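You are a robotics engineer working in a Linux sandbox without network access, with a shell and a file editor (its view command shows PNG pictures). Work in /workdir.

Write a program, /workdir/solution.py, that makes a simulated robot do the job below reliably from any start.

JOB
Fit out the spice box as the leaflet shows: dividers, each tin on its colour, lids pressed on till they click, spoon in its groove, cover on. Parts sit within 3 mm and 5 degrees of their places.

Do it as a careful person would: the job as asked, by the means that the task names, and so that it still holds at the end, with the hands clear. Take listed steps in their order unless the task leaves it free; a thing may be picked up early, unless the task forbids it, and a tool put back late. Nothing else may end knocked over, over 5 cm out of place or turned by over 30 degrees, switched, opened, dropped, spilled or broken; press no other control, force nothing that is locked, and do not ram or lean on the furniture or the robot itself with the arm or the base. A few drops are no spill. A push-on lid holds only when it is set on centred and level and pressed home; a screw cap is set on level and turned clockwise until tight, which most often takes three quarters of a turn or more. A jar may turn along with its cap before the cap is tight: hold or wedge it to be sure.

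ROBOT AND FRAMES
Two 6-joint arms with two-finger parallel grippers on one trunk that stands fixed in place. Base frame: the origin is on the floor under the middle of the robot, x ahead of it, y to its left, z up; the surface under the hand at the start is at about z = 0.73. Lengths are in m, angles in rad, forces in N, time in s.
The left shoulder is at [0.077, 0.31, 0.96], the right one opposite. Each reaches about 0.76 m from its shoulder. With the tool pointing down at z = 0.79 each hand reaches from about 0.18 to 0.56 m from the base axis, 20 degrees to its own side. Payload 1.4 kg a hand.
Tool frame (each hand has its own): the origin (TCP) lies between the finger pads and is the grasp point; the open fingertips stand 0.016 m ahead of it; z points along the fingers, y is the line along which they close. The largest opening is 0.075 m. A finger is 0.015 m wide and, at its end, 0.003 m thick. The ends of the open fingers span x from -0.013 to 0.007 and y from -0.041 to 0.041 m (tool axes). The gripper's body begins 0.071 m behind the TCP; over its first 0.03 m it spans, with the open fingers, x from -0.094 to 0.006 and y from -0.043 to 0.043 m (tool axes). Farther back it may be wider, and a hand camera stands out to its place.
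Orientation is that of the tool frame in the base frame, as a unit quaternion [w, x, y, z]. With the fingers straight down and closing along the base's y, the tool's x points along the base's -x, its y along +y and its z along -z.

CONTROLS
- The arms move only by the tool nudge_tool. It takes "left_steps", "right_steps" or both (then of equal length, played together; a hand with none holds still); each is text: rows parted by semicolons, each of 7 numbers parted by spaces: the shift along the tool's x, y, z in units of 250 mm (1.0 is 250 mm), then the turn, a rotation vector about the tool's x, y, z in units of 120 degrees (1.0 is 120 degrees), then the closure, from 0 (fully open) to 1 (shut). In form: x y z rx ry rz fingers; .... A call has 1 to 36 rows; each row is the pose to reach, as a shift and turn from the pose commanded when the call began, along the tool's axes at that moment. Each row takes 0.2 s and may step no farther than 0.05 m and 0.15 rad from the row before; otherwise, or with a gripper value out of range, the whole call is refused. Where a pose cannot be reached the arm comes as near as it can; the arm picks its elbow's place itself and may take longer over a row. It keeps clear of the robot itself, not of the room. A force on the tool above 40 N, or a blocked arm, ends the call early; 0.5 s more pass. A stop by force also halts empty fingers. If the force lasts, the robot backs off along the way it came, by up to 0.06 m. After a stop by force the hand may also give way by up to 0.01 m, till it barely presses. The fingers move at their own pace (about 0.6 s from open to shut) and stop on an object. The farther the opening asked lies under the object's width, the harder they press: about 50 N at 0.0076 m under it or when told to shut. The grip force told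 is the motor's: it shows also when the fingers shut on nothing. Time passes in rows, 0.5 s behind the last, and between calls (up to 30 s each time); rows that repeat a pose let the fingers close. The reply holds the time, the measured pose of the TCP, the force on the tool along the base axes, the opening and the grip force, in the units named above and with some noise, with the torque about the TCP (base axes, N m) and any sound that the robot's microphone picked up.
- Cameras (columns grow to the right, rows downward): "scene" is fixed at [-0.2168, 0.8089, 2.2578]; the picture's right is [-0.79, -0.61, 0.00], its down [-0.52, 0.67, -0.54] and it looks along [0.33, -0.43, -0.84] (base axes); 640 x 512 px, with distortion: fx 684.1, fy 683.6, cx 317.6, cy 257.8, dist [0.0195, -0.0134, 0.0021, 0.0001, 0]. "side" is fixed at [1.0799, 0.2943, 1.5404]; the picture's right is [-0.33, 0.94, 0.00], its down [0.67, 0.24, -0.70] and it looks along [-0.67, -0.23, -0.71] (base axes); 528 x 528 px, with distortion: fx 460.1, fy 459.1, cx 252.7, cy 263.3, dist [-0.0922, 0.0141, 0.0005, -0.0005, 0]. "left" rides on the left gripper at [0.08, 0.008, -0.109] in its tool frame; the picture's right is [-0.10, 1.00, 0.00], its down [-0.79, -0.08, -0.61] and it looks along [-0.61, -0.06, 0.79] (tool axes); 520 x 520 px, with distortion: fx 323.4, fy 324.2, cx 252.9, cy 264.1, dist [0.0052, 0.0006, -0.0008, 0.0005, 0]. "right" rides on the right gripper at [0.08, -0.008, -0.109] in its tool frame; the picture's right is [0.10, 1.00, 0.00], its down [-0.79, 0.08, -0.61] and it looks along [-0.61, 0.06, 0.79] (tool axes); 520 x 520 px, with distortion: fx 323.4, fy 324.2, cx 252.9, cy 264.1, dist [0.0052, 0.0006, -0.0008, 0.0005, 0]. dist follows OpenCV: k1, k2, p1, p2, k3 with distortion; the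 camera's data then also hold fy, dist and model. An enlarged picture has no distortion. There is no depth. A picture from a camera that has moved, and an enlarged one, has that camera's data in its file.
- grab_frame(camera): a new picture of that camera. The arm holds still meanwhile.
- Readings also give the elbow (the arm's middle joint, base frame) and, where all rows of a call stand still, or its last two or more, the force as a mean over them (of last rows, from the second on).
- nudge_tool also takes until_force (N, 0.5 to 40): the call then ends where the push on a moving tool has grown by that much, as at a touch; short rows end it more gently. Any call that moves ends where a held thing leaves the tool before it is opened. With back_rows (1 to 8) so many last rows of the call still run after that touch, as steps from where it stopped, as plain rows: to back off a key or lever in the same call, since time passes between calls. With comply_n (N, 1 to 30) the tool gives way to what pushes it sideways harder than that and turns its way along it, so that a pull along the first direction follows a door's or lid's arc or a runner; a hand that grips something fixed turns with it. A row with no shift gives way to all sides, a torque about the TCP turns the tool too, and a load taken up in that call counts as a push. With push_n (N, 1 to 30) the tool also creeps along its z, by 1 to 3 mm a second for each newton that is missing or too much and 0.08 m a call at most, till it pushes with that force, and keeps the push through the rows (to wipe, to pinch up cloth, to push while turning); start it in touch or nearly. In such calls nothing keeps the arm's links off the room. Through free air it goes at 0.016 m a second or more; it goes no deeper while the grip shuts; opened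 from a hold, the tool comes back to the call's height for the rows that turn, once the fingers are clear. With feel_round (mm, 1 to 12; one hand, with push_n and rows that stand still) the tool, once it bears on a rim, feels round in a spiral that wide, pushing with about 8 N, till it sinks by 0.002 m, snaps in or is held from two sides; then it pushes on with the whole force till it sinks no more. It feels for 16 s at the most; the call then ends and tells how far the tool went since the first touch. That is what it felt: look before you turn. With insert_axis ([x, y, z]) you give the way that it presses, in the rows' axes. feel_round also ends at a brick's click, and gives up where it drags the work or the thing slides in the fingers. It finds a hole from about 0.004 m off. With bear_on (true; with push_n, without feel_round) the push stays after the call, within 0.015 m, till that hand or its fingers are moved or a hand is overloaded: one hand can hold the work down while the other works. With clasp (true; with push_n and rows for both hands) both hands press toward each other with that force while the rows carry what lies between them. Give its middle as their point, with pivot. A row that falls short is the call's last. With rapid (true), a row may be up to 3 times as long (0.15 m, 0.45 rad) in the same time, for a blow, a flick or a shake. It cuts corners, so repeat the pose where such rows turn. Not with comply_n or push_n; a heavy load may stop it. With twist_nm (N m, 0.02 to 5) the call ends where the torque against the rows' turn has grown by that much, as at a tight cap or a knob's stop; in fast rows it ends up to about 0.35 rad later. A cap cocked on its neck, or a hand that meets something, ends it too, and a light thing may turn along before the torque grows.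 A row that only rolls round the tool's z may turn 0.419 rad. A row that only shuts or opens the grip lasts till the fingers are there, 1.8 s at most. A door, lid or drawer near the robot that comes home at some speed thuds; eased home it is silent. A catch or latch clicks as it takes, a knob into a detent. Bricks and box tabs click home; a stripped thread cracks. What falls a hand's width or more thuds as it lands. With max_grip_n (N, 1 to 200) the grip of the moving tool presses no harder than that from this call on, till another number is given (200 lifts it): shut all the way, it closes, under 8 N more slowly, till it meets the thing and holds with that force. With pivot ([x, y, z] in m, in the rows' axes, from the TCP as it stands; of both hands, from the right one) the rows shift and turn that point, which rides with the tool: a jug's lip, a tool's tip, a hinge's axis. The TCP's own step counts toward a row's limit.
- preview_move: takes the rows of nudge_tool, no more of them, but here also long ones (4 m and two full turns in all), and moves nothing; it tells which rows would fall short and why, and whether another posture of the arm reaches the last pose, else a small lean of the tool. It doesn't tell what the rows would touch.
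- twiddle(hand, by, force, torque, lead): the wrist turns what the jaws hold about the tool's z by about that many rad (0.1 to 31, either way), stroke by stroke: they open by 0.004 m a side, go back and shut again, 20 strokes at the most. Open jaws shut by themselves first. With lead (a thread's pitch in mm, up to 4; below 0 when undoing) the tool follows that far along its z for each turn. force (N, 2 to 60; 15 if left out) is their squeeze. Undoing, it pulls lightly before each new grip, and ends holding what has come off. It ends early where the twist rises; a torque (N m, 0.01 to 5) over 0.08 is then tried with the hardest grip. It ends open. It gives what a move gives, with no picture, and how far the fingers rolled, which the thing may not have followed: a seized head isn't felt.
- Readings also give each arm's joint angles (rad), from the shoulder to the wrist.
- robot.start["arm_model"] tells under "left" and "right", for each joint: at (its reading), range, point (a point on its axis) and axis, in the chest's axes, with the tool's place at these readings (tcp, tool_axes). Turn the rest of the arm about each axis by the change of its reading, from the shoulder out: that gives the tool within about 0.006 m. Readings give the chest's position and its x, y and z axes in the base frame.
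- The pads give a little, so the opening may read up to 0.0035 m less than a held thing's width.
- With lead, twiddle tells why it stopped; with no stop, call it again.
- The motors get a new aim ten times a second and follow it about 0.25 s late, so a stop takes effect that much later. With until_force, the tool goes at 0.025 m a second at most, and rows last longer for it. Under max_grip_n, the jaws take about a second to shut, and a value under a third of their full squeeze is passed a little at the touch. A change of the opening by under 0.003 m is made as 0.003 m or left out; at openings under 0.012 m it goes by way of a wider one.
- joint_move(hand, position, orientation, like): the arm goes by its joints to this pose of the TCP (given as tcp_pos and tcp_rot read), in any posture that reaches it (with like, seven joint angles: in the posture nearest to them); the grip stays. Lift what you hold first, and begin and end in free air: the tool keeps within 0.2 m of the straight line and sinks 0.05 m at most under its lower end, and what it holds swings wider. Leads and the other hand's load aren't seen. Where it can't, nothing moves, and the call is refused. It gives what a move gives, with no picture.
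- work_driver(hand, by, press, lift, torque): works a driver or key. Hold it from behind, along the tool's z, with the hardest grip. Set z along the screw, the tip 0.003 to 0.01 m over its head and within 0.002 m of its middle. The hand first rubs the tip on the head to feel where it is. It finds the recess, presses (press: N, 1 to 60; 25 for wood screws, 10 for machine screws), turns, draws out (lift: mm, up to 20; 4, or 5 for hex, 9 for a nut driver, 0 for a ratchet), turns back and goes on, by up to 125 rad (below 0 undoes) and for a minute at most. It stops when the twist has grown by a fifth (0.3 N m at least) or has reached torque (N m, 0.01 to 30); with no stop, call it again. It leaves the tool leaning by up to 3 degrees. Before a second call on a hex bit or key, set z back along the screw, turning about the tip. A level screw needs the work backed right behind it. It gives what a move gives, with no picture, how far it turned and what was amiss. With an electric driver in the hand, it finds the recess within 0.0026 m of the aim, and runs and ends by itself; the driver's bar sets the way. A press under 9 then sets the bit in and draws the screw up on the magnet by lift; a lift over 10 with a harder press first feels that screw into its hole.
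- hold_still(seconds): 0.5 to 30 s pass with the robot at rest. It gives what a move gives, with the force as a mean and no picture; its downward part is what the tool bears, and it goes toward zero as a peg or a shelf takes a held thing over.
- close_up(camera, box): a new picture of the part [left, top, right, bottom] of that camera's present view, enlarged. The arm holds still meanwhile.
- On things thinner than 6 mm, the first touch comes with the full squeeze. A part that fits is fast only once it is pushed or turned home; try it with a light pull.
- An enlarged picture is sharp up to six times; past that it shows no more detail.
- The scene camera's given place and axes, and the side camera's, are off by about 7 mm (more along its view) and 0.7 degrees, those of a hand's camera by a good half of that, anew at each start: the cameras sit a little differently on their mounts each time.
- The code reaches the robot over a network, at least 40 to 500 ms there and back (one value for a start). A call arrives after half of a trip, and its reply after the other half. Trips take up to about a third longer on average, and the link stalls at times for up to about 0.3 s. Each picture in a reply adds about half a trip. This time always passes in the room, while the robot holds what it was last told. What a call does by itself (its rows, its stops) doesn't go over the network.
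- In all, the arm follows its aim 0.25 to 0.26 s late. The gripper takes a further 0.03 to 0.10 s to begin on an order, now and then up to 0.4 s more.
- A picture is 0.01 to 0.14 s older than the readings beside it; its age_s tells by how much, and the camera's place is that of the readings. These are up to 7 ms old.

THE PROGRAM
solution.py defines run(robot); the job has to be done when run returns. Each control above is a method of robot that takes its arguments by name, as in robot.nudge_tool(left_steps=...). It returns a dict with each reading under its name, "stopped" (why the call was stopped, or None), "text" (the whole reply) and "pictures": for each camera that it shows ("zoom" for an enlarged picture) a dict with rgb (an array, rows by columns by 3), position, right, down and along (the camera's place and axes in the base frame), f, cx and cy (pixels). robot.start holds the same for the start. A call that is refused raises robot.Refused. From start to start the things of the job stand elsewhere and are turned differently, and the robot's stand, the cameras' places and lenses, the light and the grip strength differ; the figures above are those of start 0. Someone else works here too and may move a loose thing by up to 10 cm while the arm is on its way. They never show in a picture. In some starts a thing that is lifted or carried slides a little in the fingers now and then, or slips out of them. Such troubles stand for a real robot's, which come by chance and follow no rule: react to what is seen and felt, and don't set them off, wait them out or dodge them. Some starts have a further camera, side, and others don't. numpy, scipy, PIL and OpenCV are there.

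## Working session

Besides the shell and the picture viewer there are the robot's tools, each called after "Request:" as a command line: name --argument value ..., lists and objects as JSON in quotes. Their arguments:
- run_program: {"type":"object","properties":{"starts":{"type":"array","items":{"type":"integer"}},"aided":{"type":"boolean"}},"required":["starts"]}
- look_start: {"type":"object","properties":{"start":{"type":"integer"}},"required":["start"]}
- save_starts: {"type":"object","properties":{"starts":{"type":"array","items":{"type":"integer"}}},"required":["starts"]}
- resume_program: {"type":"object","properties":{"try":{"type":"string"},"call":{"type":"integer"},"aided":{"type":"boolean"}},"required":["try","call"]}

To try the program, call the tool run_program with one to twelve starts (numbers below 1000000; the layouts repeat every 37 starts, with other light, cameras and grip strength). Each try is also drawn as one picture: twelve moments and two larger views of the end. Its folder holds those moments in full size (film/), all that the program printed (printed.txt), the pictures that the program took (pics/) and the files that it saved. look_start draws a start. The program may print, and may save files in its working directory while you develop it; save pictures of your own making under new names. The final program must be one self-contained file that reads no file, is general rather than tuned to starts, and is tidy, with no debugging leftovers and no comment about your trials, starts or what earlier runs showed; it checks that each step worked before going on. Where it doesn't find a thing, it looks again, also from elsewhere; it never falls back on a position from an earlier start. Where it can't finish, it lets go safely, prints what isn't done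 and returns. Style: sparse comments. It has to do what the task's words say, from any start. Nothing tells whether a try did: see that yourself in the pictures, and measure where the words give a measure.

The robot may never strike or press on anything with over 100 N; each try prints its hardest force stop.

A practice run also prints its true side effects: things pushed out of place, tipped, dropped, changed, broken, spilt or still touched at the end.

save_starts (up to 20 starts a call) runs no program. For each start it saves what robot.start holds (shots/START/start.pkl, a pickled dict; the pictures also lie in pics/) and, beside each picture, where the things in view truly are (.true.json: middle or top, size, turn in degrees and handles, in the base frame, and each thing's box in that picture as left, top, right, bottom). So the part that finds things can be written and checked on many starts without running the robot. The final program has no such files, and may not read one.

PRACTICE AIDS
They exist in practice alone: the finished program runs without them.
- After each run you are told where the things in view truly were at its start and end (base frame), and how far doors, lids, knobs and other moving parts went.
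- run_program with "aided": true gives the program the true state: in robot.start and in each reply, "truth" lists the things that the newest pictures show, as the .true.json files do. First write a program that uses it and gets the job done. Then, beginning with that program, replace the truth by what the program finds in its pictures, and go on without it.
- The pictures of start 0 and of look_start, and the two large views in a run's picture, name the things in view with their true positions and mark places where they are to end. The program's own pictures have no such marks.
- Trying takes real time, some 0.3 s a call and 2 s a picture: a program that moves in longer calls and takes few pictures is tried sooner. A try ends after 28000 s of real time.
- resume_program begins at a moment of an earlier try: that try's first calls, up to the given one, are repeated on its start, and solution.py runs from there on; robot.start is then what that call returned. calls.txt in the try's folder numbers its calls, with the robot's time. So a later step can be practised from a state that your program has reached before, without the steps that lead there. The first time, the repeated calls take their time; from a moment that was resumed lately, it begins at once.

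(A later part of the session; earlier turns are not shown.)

```bash
cd /workdir; cat src/arm.py src/grasps.py
```

```text
from kin import *  #dev
from shapes import *  #dev

OPEN = 0.075
ROW = np.array([0.25] * 3 + [np.radians(120)] * 3)
MASSES = np.array([0, 1.4, 0.98, 0.46, 0.35, 0.7])
# Errors of an arm: six joint zeros, the give of four joints under load, and the place and tilt of its foot.
ERROR_MEAN = np.r_[np.radians([0, 0.26, -0.77, 0.3, 0, 0, 0.05, 0.13, 0.54, 1]), 0.002, -0.001, -0.0027, 0, -0.0145]
ERROR_SPREAD = np.r_[np.radians([0.5, 0.25, 0.3, 2.5, 2, 2.5, 0.02, 0.07, 0.1, 0.2]), 0.012, 0.004, 0.002, 0.004, 0.006]
# How far each joint may rest from its aim, held by friction.
PLAY = np.radians([0.15, 0.25, 0.3, 0.48, 0.5, 0.53])

# The plate that carries the arms.
PLATE = np.array([[-0.3, -0.46, 0.79], [0.15, 0.46, 0.86]])
# How far each joint gives under a torque, per N m.
GIVE = np.radians([0.15, 0.22, 0.32, 6.0, 6.4, 5.7])


class Trouble(Exception):
    pass


class Missing(Trouble):
    def __init__(self, thing):
        super().__init__(f"the {thing.name} is not where it was")
        self.thing = thing


def raised(T, height):
    return frame(UP * height) @ T


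class Link:
    """The robot, with its latest readings."""

    def __init__(self, robot):
        self.robot, self.last, self.sounds = robot, robot.start, ""

    def call(self, control, **arguments):
        try:
            reply = getattr(self.robot, control)(**arguments)
        except self.robot.Refused as refusal:
            raise Trouble(f"{control} was refused: {refusal}")
        if "left_tcp_pos" in reply:
            self.last = reply
        self.sounds += str(reply.get("heard") or "")
        return reply


class Arm:
    """One arm. Poses are true poses of the TCP unless they are called told."""

    def __init__(self, link, name):
        self.link, self.name = link, name
        self.chain = Chain(link.last, name)
        self.mount = MOUNT[name]
        self.errors = ERROR_MEAN.copy()
        self.aim, self.unsure = self.told(), False
        self.lens, self.skew, self.holding = None, np.eye(4), 0
        self.closure = float(np.clip(1 - self.reading("opening") / OPEN, 0, 1))

    def reading(self, what):
        return self.link.last[f"{self.name}_{what}"]

    def told(self):
        return frame(self.reading("tcp_pos"), from_quat(self.reading("tcp_rot")))

    def sensitivity(self, told):
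        """The tool's shift and turn, in base axes, for each of the arm's errors."""
        q = self.chain.joints(told)
        P, A, T = self.chain.axes(q)
        centres = np.array([P[0], (P[1] + P[2]) / 2, (P[2] + P[3]) / 2, (P[3] + P[4]) / 2, P[5],
                            apply(T, [-0.03, 0, -0.11])])
        torque = [A[i] @ np.cross(MASSES[i:] @ (centres[i:] - P[i]), -9.81 * UP) for i in range(1, 5)]
        J = np.vstack([np.cross(A, T[:3, 3] - P).T, A.T])
        tilt = np.vstack([np.cross(np.eye(3)[:2], T[:3, 3] - P[0]).T, np.eye(3)[:, :2]])
        return q, np.hstack([J, J[:, 1:5] * torque, np.eye(6)[:, :3], tilt]), np.array(torque)

    def true(self, told):
        q, _, torque = self.sensitivity(told)
        e, foot = self.errors, frame(self.chain.point[0])
        bent = q + e[:6] + np.r_[0, e[6:10] * torque, 0]
        mounting = self.skew @ foot @ twist(np.r_[e[10:], 0]) @ inv(foot)
        return mounting @ self.chain.fk(bent) @ inv(self.chain.fk(q)) @ told

    def order(self, T):
        told = T
        for _ in range(3):
            told = told @ inv(self.true(told)) @ T
        return told

    def pose(self):
        return self.true(self.told())

    def posture(self, T):
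        foot = frame(self.chain.point[0])
        return self.chain.joints(foot @ inv(foot @ twist(np.r_[self.errors[10:], 0])) @ T)

    def slack(self, T):
        q = self.posture(T)
        return min(self.chain.slack(q - self.errors[:6]), self.chain.slack(q) + 0.05)

    def span(self, T):
        """How far T is from the shoulder, seen from above."""
        return float(np.linalg.norm(T[:2, 3] - self.chain.base))

    def reaches(self, T, margin=0.06):
        return self.slack(T) > margin

    def berth(self, T, P):
        """The gap that the motors reckon between these points of the hand and the robot's plate or shoulder."""
        if T[0, 3] > 0.32:
            return 0.05
        P = apply(self.chain.fk(self.posture(T) - self.errors[:6]), P)
        shoulder = np.maximum(np.linalg.norm(P[:, :2] - self.chain.base, axis=1) - 0.045, PLATE[1, 2] - P[:, 2])
        return float(np.minimum(np.maximum(PLATE[0] - P, P - PLATE[1]).max(1), shoulder).min())

    def within_reach(self, T):
        """T, drawn in toward the shoulder or pushed out as far as it takes to reach it."""
        out = np.r_[unit(T[:2, 3] - self.chain.base), 0]
        for shift in np.r_[0, np.outer(np.arange(0.005, 0.2, 0.005), [-1, 1]).ravel()]:
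            if self.reaches(frame(out * shift) @ T):
                return frame(out * shift) @ T
        return None

    def nearest(self, T):
        T = self.within_reach(T)
        if T is None:
            raise Trouble(f"a pose is out of the {self.name} arm's reach")
        return T

    def route(self, A, B, step=0.035):
        """Poses from A to B that turn about the vertical as far as they can, so that a load stays upright."""
        w, _, _, z = to_quat(B[:3, :3] @ A[:3, :3].T)
        turn = wrap(2 * np.arctan2(z, w))
        for turn in (turn, turn - 2 * np.pi * np.sign(turn)):
            rest = rotvec(A[:3, :3].T @ rot(-UP * turn) @ B[:3, :3])
            n = int(max(np.linalg.norm(B[:3, 3] - A[:3, 3]) / step, (abs(turn) + np.linalg.norm(rest)) / 0.13)) + 1
            path = [frame(A[:3, 3] + (B[:3, 3] - A[:3, 3]) * s, rot(UP * turn * s) @ A[:3, :3] @ rot(rest * s))
                    for s in np.arange(1, n) / n]
            path = [T if self.reaches(T, 0.02) else self.within_reach(T) for T in path]
            if all(T is not None for T in path):
                return path + [B]
        raise Trouble(f"the {self.name} arm finds no way")

    def send(self, aims):
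        """Play told poses as rows."""
        rows = [self.aim]
        for T in aims:
            d = untwist(inv(rows[-1]) @ T)
            n = int(max(np.linalg.norm(d[:3]) / 0.045, np.linalg.norm(d[3:]) / 0.145)) + 1
            rows += [rows[-1] @ twist(d * k / n) for k in range(1, n + 1)]
        for first in range(1, len(rows), 36):
            part = rows[first:first + 36]
            text = "; ".join(" ".join(f"{v:.5f}" for v in [*untwist(inv(self.aim) @ T) / ROW, self.closure])
                             for T in part)
            reply = self.link.call("nudge_tool", **{f"{self.name}_steps": text})
            self.aim, short = part[-1], reply["stopped"] or "out of reach" in reply["text"]
            if short:
                __import__("devkit").note("SHORT", reply["text"].split("\n")[0][:200])  #dev
                self.aim, self.unsure = self.told(), True
            if self.reading("opening") < self.holding:
                raise Trouble(f"the {self.name} hand has lost its hold")
            if reply["stopped"]:
                raise Trouble(reply["stopped"])
            if short:
                return

    def follow(self, path):
        self.send([self.order(T) for T in path])

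    def move(self, T, step=0.035, rest=2):
        self.follow(self.route(self.true(self.aim), T, step) + [T] * rest)

    def sync(self):
        """In free air, give the aim anew where a stop or a push has left it unknown."""
        if self.unsure:
            with contextlib.suppress(Trouble):
                self.link.call("joint_move", hand=self.name, position=self.aim[:3, 3].tolist(),
                               orientation=to_quat(self.aim[:3, :3]), like=self.reading("joint angles"))
                self.unsure = False

    def shaken(self, aims, sizes):
        """Told poses with every joint swung to and fro by so many times its play."""
        swing = PLAY * [1, 0.6, -0.6, 1, 1, 1]
        return [self.chain.fk(self.chain.joints(T) + swing * size * (-1) ** (k // 2))
                for k, (T, size) in enumerate(zip(aims, sizes))]

    def wrist_turns(self, point, shift, yaw=0.0):
        """Turns of the three wrist joints that shift a point of the tool sideways and turn it about the vertical."""
        J = self.chain.jacobian(self.chain.joints(self.aim))
        J[:3] += np.cross(J[3:].T, self.aim[:3, :3] @ point).T
        return np.r_[0, 0, 0, np.linalg.solve(J[[0, 1, 5], 3:], np.r_[shift[:2], yaw])]

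    def wiggle(self, aims, point, axes, sizes):
        """Go through told poses while the wrist sways a point along two level axes and about the vertical."""
        k = np.arange(1, len(aims) + 1)
        turns = np.array([self.wrist_turns(point, axes[:3, 0]), self.wrist_turns(point, axes[:3, 1]),
                          self.wrist_turns(point, 0 * UP, 1)])
        waves = np.sin(2 * np.pi * np.outer(k, [1 / 4.3, 1 / 8, 1 / 5.5])) * sizes @ turns
        fade = np.minimum((len(aims) - k) / 6, 1)
        self.send([self.chain.fk(self.chain.joints(T) + w * f) for T, w, f in zip(aims, waves, fade)])

    def line(self, shift, step):
        n = int(np.linalg.norm(shift) / step) + 1
        return [frame(shift * k / n) @ self.aim for k in range(1, n + 1)]

    def slide(self, shift, step=0.004):
        self.send(self.line(np.asarray(shift, float), step))

    def lag(self, T):
        """T, moved out by as much as the hand trails inward on its way down."""
        return frame(0.0016 * np.r_[unit(T[:2, 3] - self.chain.base), 0]) @ T

    def descend(self, T, height):
        """Come down on T from this height, with the joints freed of their friction and their lag made up for."""
        top = self.nearest(raised(T, height))
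        path = [self.order(P) for P in self.route(self.true(self.aim), top, 0.015)]
        path += self.shaken([path[-1]] * 9, np.linspace(2.5, 0, 9))
        self.send(path + [self.order(self.lag(P)) for P in self.route(top, T, 0.005)])

    def trim(self, T, point=(0, 0, 0), level=0.0007, upright=np.inf, tries=6):
        """Bring a point of the tool to where T has it: sideways by the light wrist joints, in height by the shoulder."""
        last = np.zeros(6)
        for attempt in range(tries + 1):
            now = self.pose()
            miss = np.r_[apply(T, point) - apply(now, point), rotvec(T[:3, :3] @ now[:3, :3].T)[2]]
            high = abs(miss[2]) > upright
            if attempt == tries or (np.hypot(*miss[:2]) < level and abs(miss[3]) < 6 * level and not high):
                return miss
            q, aim = np.array(self.reading("joint angles"))[JOINTS], self.chain.joints(self.aim)
            J = self.chain.jacobian(q)
            J[:3] += np.cross(J[3:].T, now[:3, :3] @ point).T
            rows, joints = ([0, 1, 2, 3], [1, 3, 4, 5]) if high else ([0, 1, 3], [3, 4, 5])
            turn = np.zeros(6)
            turn[joints] = np.clip(np.linalg.solve(J[[0, 1, 2, 5]][np.ix_(rows, joints)], miss[rows]), -0.03, 0.03)
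            way = np.sign(turn) * (np.abs(turn) > 0.001)
            ahead = np.where(way == last, np.clip(way * (aim - q), 0.8 * PLAY, 2 * PLAY), 0.8 * PLAY)
            goal, last = np.where(way != 0, q + turn + way * ahead, aim), np.where(way != 0, way, last)
            self.send([self.chain.fk(aim + (goal - aim) * s) for s in (0.6, 1)])

    def pressing(self, aim, point, force):
        """The aim that makes a point of the tool, at rest under this aim, press straight down with this force."""
        q = self.chain.joints(aim)
        J = self.chain.jacobian(q)
        return self.chain.fk(q - GIVE * force * (J[2] + np.cross(J[3:].T, aim[:3, :3] @ point)[:, 2]))

    def grip(self, opening):
        self.closure = float(np.clip(1 - opening / OPEN, 0, 1))
        self.send([self.aim] * 2)

    def look(self, box=None):
        if box is None:
            view = self.lens = View(self.link.call("grab_frame", camera=self.name)["pictures"][self.name])
        else:
            view = View(self.link.call("close_up", camera=self.name, box=box)["pictures"]["zoom"])
        view.arm, view.opening = self, self.reading("opening")
        self.place(view)
        return view

    def zoom(self, P):
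        """An enlarged picture of the points P."""
        uv = self.lens.pixels(apply(inv(self.pose() @ self.mount), P))
        half = np.clip(np.ptp(uv, axis=0).max() / 2 + 4, 44, 250)
        centre = np.clip((uv.min(0) + uv.max(0)) / 2, half, self.lens.w - half)
        return self.look([int(v) for v in (*(centre - half), *(centre + half))])

    def place(self, view):
        """Give a view its true pose and mark what the gripper hides."""
        view.tool = self.true(view.told @ inv(MOUNT[self.name]))
        view.T = view.tool @ self.mount
        view.blocked[:] = 0
        for part in gripper_parts(view.opening):
            view.block(apply(view.tool, part), 0.02)
from arm import *  #dev
from things import *  #dev
from plan0 import *  #dev

LEANS = np.radians(np.arange(-30, 56, 5))
TIP = np.array([0, 0, 0.0157])


class Grasp:
    """The tool's pose in a thing's frame, with the thing's width there and the opening to come with."""

    def __init__(self, T, width=0.0, wide=0.0, cost=0.0):
        self.T, self.width, self.wide, self.loose, self.cost = T, width, wide, min(width + 0.008, wide), cost
        self.lean = np.arccos(-T[2, 2])


def pinch(x, foot, yaw, lean, width, wide, cost=0.0):
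    """A grasp at x along the thing, with the fingertips' lowest corner at the height foot."""
    R = pointing(yaw, lean)
    height = foot + 0.0052 * np.cos(lean) + 0.0055 * abs(np.sin(lean))
    cost += 4 * lean ** 2 + 30 * max(abs(lean) - 0.45, 0) ** 2
    return Grasp(frame([x, 0, height] - R @ [0, 0, 0.0105], R), width, wide, cost)


def grasps_for(thing):
    if thing.kind == "divider":
        best = 0.072 - thing.radius
        return [pinch(x, 0.004, 0, lean, 0.005, 0.019, 25 * abs(x - best) + 4 * lean ** 2) for lean in LEANS[2:-4]
                for x in best + np.arange(-0.05, 0.021, 0.01) if abs(x) < 0.7 * thing.radius]
    if thing.kind == "tin":
        return [pinch(0, 0.0305, 0, lean, 0.047, 0.066) for lean in LEANS]
    if thing.kind == "lid":
        return [pinch(0, 0.0112, 0, lean, 0.0143, 0.032) for lean in LEANS]
    if thing.kind == "spoon":
        ways = [*itertools.product(np.arange(-0.035, 0.02, 0.01), turns(2), LEANS[:-3]), (-0.046, 0, 0.7), (-0.046, 0, 0.8)]
        return [pinch(x, 0, yaw, lean, 0.006, 0.02, 20 * abs(x - 0.005)) for x, yaw, lean in ways]
    return [pinch(0, 0.0555, yaw, lean, 0.0224, 0.045, 4 * lean ** 2) for yaw in turns(18) for lean in LEANS[3:-4]]


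def strokes(arm, thing):
    """Ways to draw a thing nearer: the first pose of what draws it, its shifts from there, and the cost.

    The shut fingers draw the box from behind its near wall.
    The spoon rakes a lid in by its knob, which it holds in the hollow between bowl and handle.
    """
    out = np.r_[unit(thing.T[:2, 3] - arm.chain.base), 0]
    bearing, found = np.arctan2(out[1], out[0]), []
    if thing.kind == "box":
        inner = -thing.T[:2, :2].T @ out[:2]
        point = apply(thing.T, np.r_[inner * np.min([0.073, 0.043] / np.abs(inner)), 0.014])
        for lean, length in itertools.product((0.2, 0.3, 0.4), (0.05, 0.035)):
            R = pointing(bearing, lean)
            found.append((frame(point - R @ TIP, R), np.outer([0.25, 0.5, 0.75, 1], -length * out), lean - 40 * length))
        return found
    for side, skew, pitch, length in itertools.product((1, -1), (0, 0.15, -0.15, 0.35, -0.35), (0, 0.07), (0.075, 0.055, 0.035)):
        knob = flat(*thing.T[:3, 3] + UP * 0.012, bearing + skew)
        legs = (np.outer([0, 0.2, 0.5, 0.75, 1], [-length, side * length, 0]) + [0, side * 0.012, 0]) @ knob[:3, :3].T
        S = knob @ frame(R=rot([0, -pitch, 0])) @ flat(-0.015, -side * 0.018)
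        found.append((S, legs, 30 * arm.span(frame(legs[-1]) @ thing.T) - 20))
    return found


def stroke_effort(world, arm, thing, T, legs):
    """What speaks against a stroke of the hand from T, and against the thing's way before it."""
    (P, room), others = hand_points(0.0), world.others(thing, world.spoon)
    outline = apply(thing.T, thing.shape.rows[::3, 0]) * [1, 1, 0] + UP * (TABLE + 0.002)
    cost = strain(arm, T, 0.02) + strain(arm, frame(legs[-1]) @ T, 0.02) + world.misgiving(T)
    for way in (legs[-1], legs[-3], np.zeros(3)) if np.isfinite(cost) else ():
        gap = world.clearance(apply(frame(way) @ T, P), room, thing, world.spoon)
        free = min(world.distance(outline + way, others).min(), (outline + way)[:, 1].min() - world.wall - 0.01)
        if gap < 0.002 or way.any() and free < 0.002:
            return np.inf
        cost += 50 * (max(0.008 - gap, 0) + max(0.008 - free, 0))
    return cost


def best_stroke(world, arm, thing, hold):
    """The cost, the tool's first pose and the shifts of the best stroke; hold is the tool's pose in what draws."""
    best = np.inf, None, None
    for S, legs, cost in sorted(strokes(arm, thing), key=lambda stroke: stroke[2]):
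        if cost < best[0]:
            best = min(best, (cost + stroke_effort(world, arm, thing, S @ hold, legs), S @ hold, legs), key=lambda b: b[0])
    return best


def lookouts(world, arm, point):
    """Two poses from which an arm sees this point of the table from different sides."""
    bearing, found = np.arctan2(*(point[:2] - arm.chain.base)[::-1]), []
    for side in (0.45, -0.45):
        poses = [gazing(arm, point, pointing(bearing + side * share, lean), 0.33)
                 for lean in sorted(np.arange(-0.4, 0.8, 0.1), key=abs) for share in (1, 0.4)]
        found += [T for T in poses if T[2, 3] > TABLE + 0.14 and T[0, 3] > 0.22 and world.headroom(T) > 0.03
                  and strain(arm, T, 0) < 0.5][:1]
    return found


def strain(arm, T, care):
    """What speaks against the posture that holds the tool at T; infinite where it is out of reach."""
    idle = PARK["right" if arm.name == "left" else "left"]
    if np.linalg.norm(apply(T, [[0, 0, 0], [0.08, 0, -0.11], [0, 0, -0.2]])[:, :2] - idle[:2], axis=1).min() < 0.2:
        return np.inf
    slack = arm.slack(T)
    if slack > 0.05:
        slack = min(slack, arm.slack(raised(T, 0.03)) + 0.02)
    if slack < 0.05:
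        return np.inf
    q = arm.posture(T)
    bend = 2 * np.arccos(min(np.cos(arm.chain.bend(q) / 2) + 0.012, 0.997))
    return 30 * max(0.2 - slack, 0) ** 2 + 0.05 * q[5] ** 2 + care * (1 / np.sin(min(bend, np.pi / 2)) - 1) ** 2


def efforts(world, arm, thing, grasps, T, placing, before=None):
    """For each grasp of a thing at T: the least cost, and the pose in which the hand then has the thing.

    Grasps that failed `before` are passed over. Near the robot, a flat thing may be rolled a little in taking it.
    """
    rolls = (0, -0.08, 0.08, -0.16, 0.16) if thing.kind in ("divider", "spoon") and T[0, 3] < 0.3 and not placing else (0,)
    stances = [(20 * roll ** 2, thing.stand(T) @ frame(R=rot(UP * yaw) @ rot([roll, 0, 0])))
               for yaw in thing.symmetry for roll in rolls]
    found = [(np.inf, None)] * len(grasps)
    for k, grasp in enumerate(grasps):
        if before and before[k][1] is None:
            continue
        P, room = hand_points(grasp.loose if placing else grasp.wide)
        best = found[k]
        for cost, S in sorted(((c + strain(arm, S @ grasp.T, 2.0 if placing else 0.4), S) for c, S in stances),
                              key=lambda s: s[0]):
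            if cost >= best[0]:
                break
            gap, berth = world.clearance(apply(S @ grasp.T, P), room, thing), arm.berth(S @ grasp.T, P)
            if gap > 0.001 and berth > -0.005:
                cost += 150 * max(0.005 - gap, 0) + 120 * max(0.018 - berth, 0) + world.misgiving(S @ grasp.T)
                best = min(best, (cost, S), key=lambda b: b[0])
        found[k] = best
    return found


class Trip:
    """The cheapest way for one arm to bring a thing from one pose to another, given the efforts at both."""

    def __init__(self, arm, thing, grasps, picks, places, care=1.0):
        costs = [care * g.cost + a[0] + b[0] for g, a, b in zip(grasps, picks, places)]
        k = int(np.argmin(costs))
        self.arm, self.thing, self.cost, self.grasp = arm, thing, costs[k], grasps[k]
        self.source, self.target = picks[k][1], places[k][1]
        self.final, self.inside, self.errand, self.faults = False, False, None, 0

    def goal(self, height=0.0, offset=np.eye(4)):
        """The tool's pose that holds the thing so high over its seat."""
        return raised(self.box.T @ self.seat @ offset @ inv(self.held), height)
```

```bash
cd /workdir; cat src/things.py src/plan0.py; cat tmp/hd.py; cat devkit.py
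```

```text
from find import *  #dev

RESTING = [0.02, 0.02, 0.002, 0.004, 0.004, 0.3]


def turns(count, period=2 * np.pi):
    return np.arange(count) * period / count


# For each kind of thing that is not round: the turns at which to seek its pattern, and the poses that look alike in it.
SWEEPS = {"box": (turns(60), [np.eye(4)]),
          "rack": (turns(24, np.pi), [flat(0, y, 0, yaw) for y in (0, 0.034, -0.034) for yaw in turns(2)]),
          "spoon": (turns(90), [flat(0, 0, 0, yaw) for yaw in turns(2)]),
          "cover": (turns(24, np.pi), [flat(0, 0, 0, yaw) for yaw in turns(2, np.pi)])}
INSET = {"box": 0.02, "rack": 0.02, "cover": 0.02, "spoon": 0.0025}


class Thing:
    """Something on the table, with its pose T while that is known, and its seat in the box if it has one."""

    def __init__(self, kind, shape, pattern=None, radius=0.024, symmetry=24, seat=None, name=None):
        self.kind, self.name, self.shape, self.pattern = kind, name or kind, shape, pattern
        self.radius, self.symmetry, self.seat = radius, turns(symmetry), seat
        self.T = self.last = self.tin = None
        self.done, self.fast, self.tries, self.riders = False, False, 0, {}

    def put(self, T):
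        self.T = T
        for rider, seat in self.riders.items():
            rider.put(None if T is None else T @ seat)

    def stand(self, T):
        """T without the tilt that the thing would not keep in a grip."""
        return upright(T, self.kind == "spoon")

    def carry(self, rider, T):
        self.riders[rider] = inv(self.T) @ T
        rider.put(T)

    def load(self):
        """This thing and all that it carries."""
        return [self] + [t for rider in self.riders for t in rider.load()]

    def outline(self):
        def parts(thing, T):
            return [(thing.shape, T)] + [p for rider, seat in thing.riders.items() for p in parts(rider, T @ seat)]
        return Group(parts(self, np.eye(4)))


class World:
    """The things, where they stand, and the room that they leave."""

    def __init__(self):
        self.box = Thing("box", box_shape(), FRAME_PATTERN, 0.1, 1)
        self.rack = Thing("rack", rack_shape(), RACK_PATTERN, 0.055, 1)
        self.leaflet = Thing("leaflet", leaflet_shape(), LEAFLET_PATTERN, 0.2, 1)
        self.dividers = [Thing("divider", divider_shape(0.09, (-0.03, 0.03)), None, 0.09, 2, flat(0, 0), "long divider")]
        self.dividers += [Thing("divider", divider_shape(0.06), None, 0.06, 2, flat(x, 0, 0, np.pi / 2), "short divider")
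                          for x in (0.03, -0.03)]
        self.tins = [Thing("tin", tin_shape(colour), tin_pattern(colour), seat=flat(*at), name=f"{colour} tin")
                     for colour, at in SPOTS.items()]
        for tin, colour in zip(self.tins, SPOTS):
            tin.colour = colour
        self.lids = [Thing("lid", lid_shape(), LID_PATTERN) for _ in SPOTS]
        self.spoon = Thing("spoon", spoon_shape(), SPOON_PATTERN, 0.054, 1, flat(0, -0.079, 0.02))
        self.cover = Thing("cover", cover_shape(), COVER_PATTERN, 0.13, 2, flat(0, -0.0182, 0.02))
        self.rack.riders = {d: flat(0, y, 0.006) for d, y in zip(self.dividers, (0.034, 0, -0.034))}
        self.parts = [*self.dividers, *self.tins, *self.lids, self.spoon, self.cover]
        self.things = [self.box, self.leaflet, self.rack, *self.parts]
        self.wall, self.mishaps = AREA[2], []

    def todo(self):
        return [t for t in self.parts if not t.done]

    def take(self, thing):
        for t in self.things:
            t.riders.pop(thing, None)
        thing.put(None)

    def lose(self, thing):
        if thing.T is not None:
            thing.last = thing.T[:3, 3]
        self.take(thing)

    def stow(self, thing, T):
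        """Note that a thing stands at T in the box; a lid that is fast has taken its tin along."""
        if thing.fast:
            self.box.carry(thing.tin, T @ flat(0, 0, -NECK))
        (thing.tin or self.box).carry(thing, T)

    def offset(self, thing):
        return inv(self.box.T @ thing.seat) @ thing.T

    def placed(self, thing):
        """Whether a thing stands near enough to its seat; slots and the rim centre what is down in them."""
        X = self.offset(thing)
        turned = len(thing.symmetry) < 3 and abs(wrap(yaw_of(X), 2 * np.pi / len(thing.symmetry))) > 0.065
        near = 0.004 if thing.kind in ("divider", "cover") else min(0.0019 + 0.0001 * thing.tries, 0.0025)
        return not turned and np.hypot(*X[:2, 3]) < near

    def misgiving(self, T):
        """What speaks against a pose of the tool that is like one at which something went wrong."""
        cost = 0.0
        for bad in self.mishaps:
            X = inv(bad) @ T
            tips = (np.sum(X[:3, 3] ** 2) + 0.02 ** 2 * (1 - X[1, 1] ** 2)) / 0.013 ** 2
            cost += 0.5 * np.exp(-tips) * (1 + np.exp(-(3 - np.trace(X[:3, :3])) / 0.2 ** 2))
        return cost

    def others(self, *these):
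        return [t for t in self.things if t.T is not None and t not in these]

    def scene(self, *without):
        return [(t.shape, t.T) for t in self.others(self.leaflet, *without)]

    def around(self, thing, T):
        """Shapes and poses of what may hide a thing at T."""
        return [(t.shape, t.T) for t in self.others(self.leaflet, thing.tin, *thing.load())
                if np.linalg.norm(t.T[:2, 3] - T[:2, 3]) < t.radius + thing.radius + 0.1]

    def distance(self, P, things):
        gap = np.full(len(P), 1.0)
        for t in things:
            near = np.linalg.norm(P[:, :2] - t.T[:2, 3], axis=1) < 1.5 * t.radius + 0.09
            if near.any():
                gap[near] = np.minimum(gap[near], t.shape.distance(apply(inv(t.T), P[near])))
        return gap

    def clearance(self, P, room, *ignored):
        """The least gap between points, less the room that each wants, and anything around."""
        fixed = np.minimum(P[:, 1] - self.wall - 0.01, P[:, 2] - TABLE + 0.006)
        return float(np.min(np.minimum(fixed, self.distance(P, self.others(*ignored))) - room))

    def headroom(self, T):
        """The gap between a hand at T, with what it may hold, and the leaflet or the wall."""
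        P = apply(T, np.vstack([hand_points(0.075)[0][::3], lattice((-0.025,) * 3, (0.025, 0.025, 0.04), 0.03)]))
        leaflet = [] if self.leaflet.T is None else [self.leaflet]
        return float(min(self.distance(P, leaflet).min(), P[:, 1].min() - self.wall))

    def best_views(self, thing, T, views, count):
        def worth(view):
            P = apply(T, thing.shape.rows[::4, 0])
            seen = view.clear(view.project(P)) & (apply(inv(view.T), P)[:, 2] > 0.03)
            return seen.mean() ** 2 * unit(view.T[:3, 3] - T[:3, 3])[2] / np.linalg.norm(view.T[:3, 3] - T[:3, 3])
        return [v for v in sorted(views, key=worth, reverse=True)[:count] if worth(v) > 0.05]

    def fit(self, thing, T, view, within=0.012, turn=0.08):
        """Fit a thing that stands on the table to one view."""
        sigma = np.array(RESTING)
        if len(thing.symmetry) > 2:
            sigma[5], turn = 0.001, 0
        if thing is self.spoon and within > 0.015:
            sigma[2:5] = 0.005, 0.1, 0.15
        return Fit([view], thing.outline(), T, sigma, self.around(thing, T), [within, within, 0, 0, 0, turn])

    def locate(self, thing, plan):
        """Find a thing in the plan's views; returns how sure that is, or 0 where it is not found."""
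        solid = self.others(thing, self.spoon, *self.dividers)

        def taken(xy):
            P = np.column_stack([xy, np.full(len(xy), TABLE + 0.005)])
            return (self.distance(P, solid) < INSET.get(thing.kind, 0.012)) | (xy[:, 1] < self.wall)

        yaws, doubts = SWEEPS.get(thing.kind, ([0.0], [np.eye(4)]))
        sure, places = 0.0, plan.seek(thing.pattern, yaws, 3, taken=taken)
        for score, x, y, yaw in places:
            for doubt in doubts if score > max(0.42, 0.8 * places[0][0]) else ():
                T = flat(x, y, TABLE + FLOOR * (thing is self.box), yaw) @ doubt
                fits = [self.fit(thing, T, view, 0.018, 0.12) for view in self.best_views(thing, T, plan.views, 2)]
                fits = [f for f in fits if f.count > 12]
                if fits and score * np.mean([f.support for f in fits]) > sure:
                    sure, best = score * np.mean([f.support for f in fits]), max(fits, key=lambda f: f.support * f.count ** 0.5)
        thing.sure = sure  #dev
        if sure < 0.2:
            return 0.0
        again = self.fit(thing, thing.stand(best.T), best.traces[0].view, 0.018, 0.04)
        thing.put(thing.stand(max(best, again, key=lambda f: f.support).T))
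        return sure

    def find_room(self, views):
        """Find the leaflet, and the wall where the table ends on the right."""
        plan = Plan(views, (*AREA[:1], 0.95, -0.7, 0.6), 0.008, 0.25)
        _, x, y, yaw = plan.seek(LEAFLET_PATTERN, np.linspace(-0.6, 0.6, 31))[0]
        self.leaflet.put(flat(x, y, TABLE, yaw))
        rows = (plan.xy[:, 0, 0] > 0.3) & (plan.xy[:, 0, 0] < 0.7)
        wood = np.percentile(plan.layer("table", 0.0)[rows], 70, axis=0) > 0.5
        self.wall = plan.xy[0, np.argmax(wood), 1]
from arm import *  #dev

SURVEY = {"left": [(0.3, 0.1, 0.2), (0.3, 0.1, -0.15), (-0.4, -0.3, -0.15), (-0.4, -0.3, 0.3), (-0.9, -0.8, 0.1)],
          "right": [(0.2, -0.25, 0.3), (0.2, -0.1, -0.15), (0.8, 0.5, -0.15), (0.8, 0.3, 0.3), (0.8, 0.8, 0.25)]}
PARK = {"left": (0.27, 0.43, 1.0), "right": (0.29, -0.31, 1.0)}
WATCH = {"left": (0.29, 0.47, 1.05), "right": (0.28, -0.28, 1.05)}
SEARCH = [(0.33, 0.42), (0.52, 0.42), (0.3, 0.15), (0.5, 0.15), (0.3, -0.08), (0.55, -0.08), (0.3, -0.3), (0.58, -0.3)]


def survey_pose(arm, bearing, yaw, lean):
    r = 0.29 + 0.2 * lean
    return frame(np.r_[arm.chain.base + r * np.array([np.cos(bearing), np.sin(bearing)]), 0.97], pointing(yaw, lean))


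def park_pose(arm):
    return frame(PARK[arm.name], pointing(0, 0.1))


def watch_pose(arm, point):
    eye = np.array(WATCH[arm.name])
    way = point - eye
    R = pointing(np.arctan2(way[1], way[0]), np.arctan2(np.hypot(*way[:2]), -way[2]) - 0.32)
    return frame(eye - R @ arm.mount[:3, 3], R)


def gazing(arm, point, R, distance, row=130):
    """The tool's pose with these axes from which its camera has the point in the given row."""
    ray = R @ arm.mount[:3, :3] @ unit([0, (row - 264) / 324, 1])
    return frame(point - distance * ray - R @ arm.mount[:3, 3], R)


def calibration_poses(arm, centre, count):
    """Poses that see the box and together tell the most about the arm's errors."""
    rng = np.random.default_rng(0)
    bearing = np.arctan2(*(centre[:2] - arm.chain.base)[::-1])
    poses = []
    for yaw, lean, side, distance in rng.uniform([-1.7, -0.25, -0.5, 0.25], [1.7, 0.55, 0.5, 0.36], (1500, 4)):
        T = gazing(arm, centre, pointing(bearing + yaw, lean) @ rot([side, 0, 0]), distance)
        steep = (T @ arm.mount)[2, 3] - centre[2] > 0.72 * distance
        if steep and T[2, 3] > TABLE + 0.14 and 0.27 < T[0, 3] < centre[0] + 0.02 and arm.reaches(T, 0.12):
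            poses.append(T)
    rows = [arm.sensitivity(T)[1] * ERROR_SPREAD / np.repeat([0.0007, 0.002], 3)[:, None] for T in poses[:120]]
    info, chosen = np.eye(len(ERROR_SPREAD)), []
    for _ in range(count):
        best = int(np.argmax([np.linalg.slogdet(info + J.T @ J)[1] for J in rows]))
        J = rows.pop(best)
        info += J.T @ J
        chosen.append(poses.pop(best))
    return sorted(chosen, key=lambda T: arm.chain.joints(T)[5])
"""held-thing sequences with truth: test the priors of observe"""
from tmp.ev2 import *
CEN=dict(divider=.013,tin=.021,lid=.01165,spoon=.003)
def make(kind,pat='043',every=1):
    out=[]; logs={}; box,lid,tin=box_shape(),lid_shape(),{c:tin_shape(c) for c in SPOTS}
    for s in samples(pat,('obs',)):
        k='lid' if 'lid' in s['name'] else s['name'].split()[-1]
        if k!=kind: continue
        d='/workdir/runs/'+s['run'].strip('/')
        if d not in logs: logs={d:pickle.load(open(d+'/log.pkl','rb'))}
        L=logs[d]; tr=L[s['c']][2]['truth']; B=boxof(tr)@flat(0,OFF-.01825); T=s['seat']@s['X']
        c=[t for t in tr if (t['name']=='tin lid' if kind=='lid' else t['name'].endswith(kind))]
        if not c: continue
        t=min(c,key=lambda t:np.linalg.norm(apply(inv(B),t['centre'])-apply(T,[0,0,CEN[kind]]))); s['t']=apply(inv(B),t['centre']); s['tilt']=t['tilt']
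        if np.linalg.norm(s['t']-T[:3,3])>.05: continue
        s['shape']=s['name']; V=load(s); sc=scene(s,items(s) if kind=='spoon' else [i for i in items(dict(s,name='-'))],tin,lid)
        divs=[(x.shape,x.seat) for x in W.dividers] if kind!='divider' else [] if 'long' in s['name'] else DIV[:1]+(DIV[1:2] if s['seat'][0,3]<0 else [])
        sh=shape_of(s)
        for v in V:
            f=Fit([v],Group([(box,np.eye(4))]+divs),np.eye(4),[.003]*3+[.01]*3,sc+[(sh,T)]); v.T=inv(f.T)@v.T; v.tool=inv(f.T)@v.tool; v.img=None
        s['V'],s['sc']=V,[(box,np.eye(4))]+divs+sc; out.append(s)
    pickle.dump(out,open(f'/workdir/tmp/hd_{kind}.pkl','wb'))
def shape_of(s):
    n=s['name']
    return lid_shape() if 'lid' in n else tin_shape(n.split()[0]) if 'tin' in n else W.dividers['short' in n].shape if 'div' in n else spoon_shape()
def run(tag,kind,stages,show=False,first=None,shape=shape_of):
    last=None; E=[]
    for s in pickle.load(open(f'/workdir/tmp/hd_{kind}.pkl','rb')):
        V=s['V']; sh=shape(s)
        for v in V: v.img=v.rgb.astype(np.float32)
        new=last is None or last[0]!=s['run'] or s['c']-last[1]>8 or last[2]!=s['name']
        if new:
            held=inv(s['views'][0][1])@s['BT']@s['seat']@s['X']
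            if first: held=first(s,held)
        fits=[]
        for sigma,search,enough,worth in stages:
            tool=inv(held); pinch=flat(*apply(tool,[0,0,.007]),np.arctan2(-tool[0,1],tool[1,1]))
            f=Fit(V,sh,V[0].tool@held,sigma,s['sc'],search,FINE,.03,pinch); fits.append((f.count*worth,f))
            if f.support>enough: break
        f=max(fits,key=lambda f:f[0])[1]; held=inv(V[0].tool)@(upright(f.T,True) if kind=="spoon" else f.T); last=s['run'],s['c'],s['name']
        e=(apply(f.T,[0,0,CEN[kind]])-s['t'])*1e3; e=e@s['seat'][:3,:3]; E.append([*e,np.degrees(tilt_of(f.T))-s['tilt'],f.support,len(fits)])
        if show: print(s['run'],s['c'],s['name'][:5],'true z %.0f'%(s['t'][2]*1e3-CEN[kind]*1e3),'err',e,'tilt %.1f %d'%(np.degrees(tilt_of(f.T)),s['tilt']),'%.2f/%d'%(f.support,f.count),len(fits))
        for v in V: v.img=None
    E=np.array(E); print(tag.ljust(10),'mean',np.round(E.mean(0),2).tolist(),'rms',np.round(np.sqrt((E[:,:4]**2).mean(0)),2).tolist(),'max',abs(E[:,:4]).max(0),flush=True)
import sys; sys.path.insert(0,'/workdir'); sys.path.insert(0,'/workdir/src')
import pickle, time
class Rec:
    """logs every call"""
    def __init__(s,robot):
        s._r=robot; s.base=0; s.start=robot.start; s.Refused=robot.Refused
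        s.log=[('start',{},{k:v for k,v in robot.start.items() if k!='pictures'},0)]; s.t0=time.time()
    def __getattr__(s,name):
        def f(**k):
            r=getattr(s._r,name)(**k)
            s.log.append((name,k,{a:b for a,b in r.items() if a!='pictures'},time.time()-s.t0)); return r
        return f
    def count(s): return len(s.log)-1+s.base
    def save(s): pickle.dump(s.log,open('log.pkl','wb'))
import os, glob, traceback, numpy as np
np.set_printoptions(precision=1,suppress=True,linewidth=170)
def key(r): return '_'.join('%.4f'%v for v in [r['t']/100,*r['left_tcp_pos'],*r['right_tcp_pos']])
def checkpoint(job,name):
    """pickle the job with the number of calls made so far"""
    R=job.link.robot
    if R.log[-1][0] in('grab_frame','close_up'): job.link.call('hold_still',seconds=.5)
    job.debug=None
    if job.trip is not None: job.trip.views=None
    job.__dict__.pop('after',None)
    for a in job.arms:
        if a.lens is not None: a.lens=__import__('copy').copy(a.lens); a.lens.rgb=a.lens.img=a.lens.tones=a.lens.blocked=None
    job.link.robot=None; last=job.link.last; job.link.last={k:v for k,v in last.items() if k not in('pictures','truth')}
    n=len(R.log)-1+R.base; os.makedirs('/workdir/ck',exist_ok=True)
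    pickle.dump((job,n,name),open(f'/workdir/ck/{key(last)}.pkl','wb')); job.link.robot=R; job.link.last=last
    print(f'{name}@{n}',end=' ',flush=True)
def restore(R):
    if R.start['t']==0: return None
    vec=lambda k:np.array(k.split('_'),float); me=vec(key(R.start))
    f=min(glob.glob('/workdir/ck/*.pkl'),key=lambda f:np.linalg.norm(vec(os.path.basename(f)[:-4])-me)); print('restored, off by %.4f'%np.linalg.norm(vec(os.path.basename(f)[:-4])-me))
    job,R.base,name=pickle.load(open(f,'rb')); job.link.robot=R; job.link.last=R.start; job.stage=name; return job
def mm(d): return ' '.join(f'{v:.1f}' for v in np.r_[np.asarray(d[:3])*1e3,np.degrees(d[3:])])
def harness(f):
    def run(robot):
        R=Rec(robot)
        try: f(R)
        except Exception: print('\n'.join(traceback.format_exc().splitlines()[-7:]))
        finally: R.save()
    return run
def refresh(J):
    """take shapes, grasps and the like from the current code"""
    import job
    class S: start=J.start0; Refused=Exception
    N=job.Job(S())
    for a,b in zip(J.world.things,N.world.things):
        for k,v in b.__dict__.items():
            if k not in('T','done','riders','last','tin','fast','tries') and not (a.kind=='lid' and k in('seat','name')) or k not in a.__dict__: a.__dict__[k]=v
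    for a,b in [(J,N),(J.link,N.link),(J.world,N.world),*zip(J.arms,N.arms)]:
        for k,v in b.__dict__.items(): a.__dict__.setdefault(k,v)
    for a in J.arms:
        if a.lens is None: a.look()
def begin(R):
    import job
    J=restore(R)
    if J is None:
        J=job.Job(R); J.start0={k:v for k,v in R.start.items() if k not in('pictures','truth')}; J.survey(); checkpoint(J,'S')
    else: refresh(J)
    job.Job.after=lambda s,t: t.done and checkpoint(s,t.kind[0]+str(s.world.parts.index(t)))
    return J

def note(*words): print(*words,file=open('notes.txt','a'))
def snap(job,fits):
    import cv2
    from core import apply
    ims={}
    for f in fits:
        k=0
        for t in getattr(f,'traces',[]):
            im=ims.setdefault(id(t.view),np.ascontiguousarray((255*(t.view.img[:,:,::-1]/255)**.75).astype(np.uint8)))
            g=f.good[k:k+len(t.P)] if f.count else np.zeros(len(t.P),bool); k+=len(t.P)
            uv=t.view.project(apply(f.T,t.P)) if f is fits[-1] else t.uv
            for (u,v),ok in zip(np.rint(uv).astype(int),g):
                if 0<=v<im.shape[0] and 0<=u<im.shape[1]: im[v,u]=((0,255,0) if ok else (255,0,255)) if f is fits[-1] else ((255,255,0) if ok else (0,0,255))
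    if ims: cv2.imwrite('d%04d.png'%job.link.robot.count(),np.hstack([cv2.resize(i,(520,520)) for i in ims.values()]))
def which(R):
    d=[np.linalg.norm(np.r_[R.start['left_tcp_pos'],R.start['right_tcp_pos']]-v) for v in np.load('/workdir/tmp/homes.npy')]
    return int(np.argmin(d))
```

```bash
cd /workdir; cat src/fit.py; cat tmp/ed.py; cat build.py
```

```text
from core import *  #dev

ANY, SKIP = np.zeros(3), np.full(3, np.nan)
LIGHTER = unit([1, 1, 1])
WARMER = unit([0.55, 0.2, -0.75])


class Shape:
    """A thing's edges and solids in its own frame.

    An edge has a face on its left and one on its right, and an expected change of log colour:
    `rim` from the thing to what lies behind it, `crease` from the left face to the right one.
    """

    def __init__(self):
        self.rows = np.zeros((0, 7, 3))
        self.walls, self.blocks, self.drums = [], [], []
        self.trust = 1.0

    def add(self, *columns):
        self.rows = np.concatenate([self.rows, np.stack(np.broadcast_arrays(*columns, self.trust), 1)])

    def line(self, a, b, left=UP, right=UP, rim=SKIP, crease=SKIP, step=0.004):
        a, b = np.asarray(a, float), np.asarray(b, float)
        n = max(2, round(np.linalg.norm(b - a) / step))
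        self.add(a + np.outer((np.arange(n) + 0.5) / n, b - a), unit(b - a), left, right, rim, crease)

    def outline(self, corners, z, rim=SKIP, crease=SKIP, face="top", step=0.004):
        """A level polygon, anticlockwise: a solid's top or foot, a hole's mouth, or paint."""
        for a, b in zip(corners, np.roll(corners, -1, 0)):
            a, b = np.r_[a, z], np.r_[b, z]
            self.line(a, b, *self.faces(face, unit(np.cross(b - a, UP))), rim, crease, step)

    def corners(self, corners, z0, z1, rim):
        """The upright edges of a prism, where they stand against what lies behind it."""
        sides = unit(np.cross(np.insert(np.roll(corners, -1, 0) - corners, 2, 0, 1), UP))
        for at, before, after in zip(corners, np.roll(sides, 1, 0), sides):
            self.line(np.r_[at, z0], np.r_[at, z1], before, after, rim, step=0.002)

    def ring(self, r, z, rim=SKIP, crease=SKIP, face="top", at=(0, 0), n=48):
        a = np.linspace(0, 2 * np.pi, n, endpoint=False)
        out = np.column_stack([np.cos(a), np.sin(a), 0 * a])
        self.add(np.r_[at, z] + r * out, np.cross(UP, out), *self.faces(face, out), rim, crease)

    @staticmethod
    def faces(face, out):
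        slope = 0.8 * out + 0.6 * UP
        return {"top": (UP, out), "foot": (out, -UP), "mouth": (-out, UP), "paint": (UP, UP), "band": (out, out),
                "above slope": (UP, slope), "below slope": (slope, out)}[face]

    def block(self, low, high):
        self.blocks.append((low, high))

    def edges(self, eye):
        """Points, tangents, expected contrasts and weights of the edges that face the eye."""
        P, D, left, right, rim, crease, trust = self.rows.transpose(1, 0, 2)
        look = unit(eye - P)
        a, b = np.sum(left * look, 1, keepdims=True), np.sum(right * look, 1, keepdims=True)
        want = np.where((a > 0) & (b > 0), crease, np.where(a > 0, rim, -rim))
        ok = (np.maximum(a, b)[:, 0] > 0.12) & ~np.isnan(want[:, 0])
        parts = [(P[ok], D[ok], want[ok], trust[ok, 0])]
        for r, z0, z1, rim in self.walls:
            far = np.hypot(*eye[:2])
            for side in (1, -1) if far > 1.5 * r else ():
                a = np.arctan2(eye[1], eye[0]) + side * np.arccos(r / far)
                P = np.array([[r * np.cos(a), r * np.sin(a), z] for z in np.arange(z0, z1, 0.0015)])
                parts.append((P, np.tile(side * UP, (len(P), 1)), np.tile(rim, (len(P), 1)), np.ones(len(P))))
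        return [np.concatenate(c) for c in zip(*parts)]

    def hides(self, eye, P, grow=0.0):
        """Which of the points P lie behind one of the solids."""
        d = P - eye
        d = np.where(np.abs(d) < 1e-9, 1e-9, d)
        end = 1 - 0.0003 / np.linalg.norm(d, axis=1)
        hidden = np.zeros(len(P), bool)
        for low, high in self.blocks:
            t0, t1 = (np.subtract(low, grow) - eye) / d, (np.add(high, grow) - eye) / d
            hidden |= np.maximum(np.minimum(t0, t1).max(1), 0) < np.minimum(np.maximum(t0, t1).min(1), end)
        for r, z0, z1 in self.drums:
            a, b = np.sum(d[:, :2] ** 2, 1), d[:, :2] @ eye[:2]
            root = np.sqrt(np.maximum(b * b - a * (eye[:2] @ eye[:2] - (r + grow) ** 2), 0))
            t0, t1 = (z0 - grow - eye[2]) / d[:, 2], (z1 + grow - eye[2]) / d[:, 2]
            enter = np.maximum((-b - root) / a, np.minimum(t0, t1))
            hidden |= np.maximum(enter, 0) < np.minimum(np.minimum((-b + root) / a, np.maximum(t0, t1)), end)
        return hidden

    def distance(self, P):
        """How far each of the points P lies outside the solids."""
        gaps = [np.maximum(low - P, P - high) for low, high in self.blocks]
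        gaps += [np.column_stack([np.hypot(P[:, 0], P[:, 1]) - r, np.maximum(z0 - P[:, 2], P[:, 2] - z1)])
                 for r, z0, z1 in self.drums]
        return np.min([np.linalg.norm(np.maximum(g, 0), axis=1) + np.minimum(g.max(1), 0) for g in gaps], 0)


class Group:
    """Shapes that keep their poses to each other."""

    def __init__(self, parts):
        self.parts = parts

    def edges(self, eye):
        found = []
        for shape, T in self.parts:
            P, D, want, trust = shape.edges(apply(inv(T), eye))
            found.append((apply(T, P), D @ T[:3, :3].T, want, trust))
        return [np.concatenate(c) for c in zip(*found)]

    def hides(self, eye, P, grow=0.0):
        return np.any([shape.hides(apply(inv(T), eye), apply(inv(T), P), grow) for shape, T in self.parts], 0)


class Trace:
    """A shape's visible edges in one view, with the picture's contrast across each of them."""

    def __init__(self, view, shape, T, others, reach):
        self.view = view
        eye = apply(inv(T), view.T[:3, 3])
        P, D, want, trust = shape.edges(eye)
        W = apply(T, P)
        ok = (apply(inv(view.T), W)[:, 2] > 0.02) & view.clear(view.project(W)) & ~shape.hides(eye, P, -0.0001)
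        for other, pose in others:
            ok[ok] = ~other.hides(apply(inv(pose), view.T[:3, 3]), apply(inv(pose), W[ok]), 0.001)
        along = view.project(apply(T, P + 1e-4 * D)) - view.project(W)
        scale = view.f[0] / np.linalg.norm(P - eye, axis=1)
        ok &= np.linalg.norm(along, axis=1) > 2e-5 * scale
        self.P, self.trust, self.scale, want, along = P[ok], trust[ok], scale[ok], want[ok], unit(along[ok])
        self.uv, self.normal = view.project(W[ok]), np.column_stack([-along[:, 1], along[:, 0]])
        if not ok.any():
            return
        self.span = int(np.clip(reach * np.median(self.scale), 3, 70))
        self.steps = np.arange(-self.span, self.span + 1.0)
        at = self.uv[:, None] + self.normal[:, None] * np.arange(-self.span - 2, self.span + 3)[:, None]
        strip = sum(view.sample(at + k * along[:, None]) for k in (-1.5, -0.5, 0.5, 1.5)) / 4
        self.slope = strip[:, 2:] - strip[:, :-2]
        logs = np.log(strip + 12)
        change = logs[:, 3:-1] - logs[:, 1:-3]
        score = np.where(want.any(1)[:, None], np.einsum("nsc,nc->ns", change, want), np.linalg.norm(change, axis=2))
        self.score = np.maximum(score, 0) * view.clear(at[:, 2:-2])

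    def jacobian(self, T):
        """How each edge moves across itself, in pixels, with a twist of the thing."""
        C = inv(self.view.T) @ T
        X, n = apply(C, self.P), self.normal * self.view.f
        g = np.column_stack([n, -np.sum(n * X[:, :2], 1) / X[:, 2]]) / X[:, 2:] @ C[:3, :3]
        return np.hstack([g, np.cross(self.P, g)])

    def match(self, faint):
        s, i = self.score, np.arange(len(self.P))
        peak = (s >= np.roll(s, 1, 1)) & (s >= np.roll(s, -1, 1)) & (s > faint)
        best = np.argmax(peak * s ** 0.5 * np.exp(-1.5 * (self.steps / self.span) ** 2), 1)
        self.found = peak[i, best] & (np.abs(self.steps[best]) < self.span)
        line = np.einsum("nsc,nc->ns", self.slope, unit(self.slope[i, best + 1]))
        a, b, c = line[i, best], line[i, best + 1], line[i, best + 2]
        fine = np.clip(0.5 * (c - a) / np.maximum(2 * b - a - c, 1e-3), -0.8, 0.8)
        self.seen = self.uv + self.normal * (self.steps[best] + fine)[:, None]
        self.weight = self.found * self.trust * np.minimum(s[i, best] / (3 * faint), 1)

    def miss(self, T):
        return np.sum((self.seen - self.view.project(apply(T, self.P))) * self.normal, 1)


class Fit:
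    """The pose T that lays a shape's edges on those in the views, near a guess.

    The guess's spread `sigma` and the range to `search` are twists of the frame `about`, given in the shape's.
    """

    def __init__(self, views, shape, guess, sigma, others=(), search=None, reach=(0.003, 0.0015, 0.001), faint=0.05,
                 about=np.eye(4)):
        R = about[:3, :3]
        self.basis = np.block([[R, np.cross(about[:3, 3], R.T).T], [0 * R, R]])
        self.T, self.support, self.count, self.info = guess, 0.0, 0, np.zeros((6, 6))
        self.look = lambda r: [t for t in (Trace(v, shape, self.T, others, r) for v in views) if len(t.P)]
        if search is not None:
            self.search(np.asarray(search, float))
        prior = np.linalg.inv(self.basis * np.square(sigma) @ self.basis.T)
        for r in reach:
            self.traces = self.look(r)
            if not self.traces:
                self.support = self.count = 0
                return
            for t in self.traces:
                t.match(faint)
            weight = np.concatenate([t.weight for t in self.traces])
            span = np.concatenate([np.full(len(t.P), t.span) for t in self.traces])
            J = np.vstack([t.jacobian(self.T) for t in self.traces])
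            for soft in (0.4, 0.3, 0.2, 0.15, 0.15):
                miss = np.concatenate([t.miss(self.T) for t in self.traces])
                w = weight / (1 + (miss / (soft * span)) ** 2) ** 2
                self.info = (J.T * w) @ J
                pull = (J.T * w) @ miss - prior @ untwist(inv(guess) @ self.T)
                self.T = self.T @ twist(np.linalg.solve(self.info + prior, pull))
        self.good = (weight > 0) & (np.abs(miss) < np.maximum(0.3 * span, 0.9))
        self.support, self.count = self.good.mean(), int(self.good.sum())
        self.spread = np.sqrt(np.diag(np.linalg.inv(self.info + prior)))

    def search(self, half):
        """Move to the best pose on a grid of this half width in each of the six freedoms."""
        traces = self.look(0.001)
        if not traces:
            return
        lever = np.r_[1, 1, 1, np.full(3, max(np.linalg.norm(t.P, axis=1).max() for t in traces))]
        used = np.count_nonzero(half)
        cell = max((np.prod(2 * (half * lever)[half > 0]) / 6000) ** (1 / used), 0.0005)
        axes = [np.linspace(-h, h, 1 + 2 * int(np.ceil(h * k / cell))) for h, k in zip(half, lever)]
        grid = np.stack(np.meshgrid(*axes), -1).reshape(-1, 6).astype(np.float32)
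        total = np.zeros(len(grid))
        for t in self.look(np.linalg.norm(half * lever) + 0.001):
            score = (t.score / (t.score + 0.2)).astype(np.float32)
            wide = int(cell * np.median(t.scale) / 2)
            score = cv2.dilate(score, np.ones((1, 2 * wide + 1), np.uint8))
            score = np.pad(score, ((0, 0), (1, 1)))
            J = (t.jacobian(self.T) @ self.basis).astype(np.float32)
            for i in range(len(J)):
                total += score[i, np.clip(grid @ J[i] + t.span + 1.5, 0, 2 * t.span + 2).astype(int)]
        best = np.argmax(total * (1 - 0.03 * np.sum((grid / np.maximum(half, 1e-9)) ** 2, 1)))
        self.T = self.T @ twist(self.basis @ grid[best])
def sub(f,a,b,n=1):
    f='/workdir/src/'+f; s=open(f).read(); assert a in s,(f,a); open(f,'w').write(s.replace(a,b,n))
def between(f,a,b,new):
    f='/workdir/src/'+f; s=open(f).read(); i=s.index(a); j=s.index(b,i) if b else len(s); open(f,'w').write(s[:i]+new+s[j:])
import re
HEAD='''"""Fit out the spice box: dividers, tins, lids, spoon and cover.

Things are found by their colours and then placed exactly by fitting their edges in the hand cameras' pictures.
One hand carries each part while the other one's camera watches it go into the box.
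"""
'''
PARTS=[('core','Geometry and pictures'),('kin','Kinematics'),('fit','Fitting shapes to pictures'),('tones','Colours'),('shapes','Shapes'),
 ('find','Seeking things'),('things','The things on the table'),('arm','Moving an arm'),('calib','Calibration'),('plan0','Poses to look from'),('grasps','Grasps'),('job','The job'),('main',None)]
out=HEAD
for k,(name,title) in enumerate(PARTS):
    lines=[l for l in open(f'/workdir/src/{name}.py').read().split('\n') if not l.rstrip().endswith('#dev')]
    text='\n'.join(lines).strip('\n')+'\n'
    if k==0:
        i=text.index('\nUP ='); out+=text[:i]+f'\n# {title}\n'+text[i:]
    else:
        out+='\n\n'+(f'# {title}\n\n' if title else '')+text
out=re.sub(r'\n{4,}','\n\n\n',out)
assert '#dev' not in out and 'note(' not in out and 'self.said' not in out
compile(out,'solution.py','exec'); open('/workdir/final.py','w').write(out); print(out.count('\n'),'lines; longest',max(map(len,out.split('\n'))))
```

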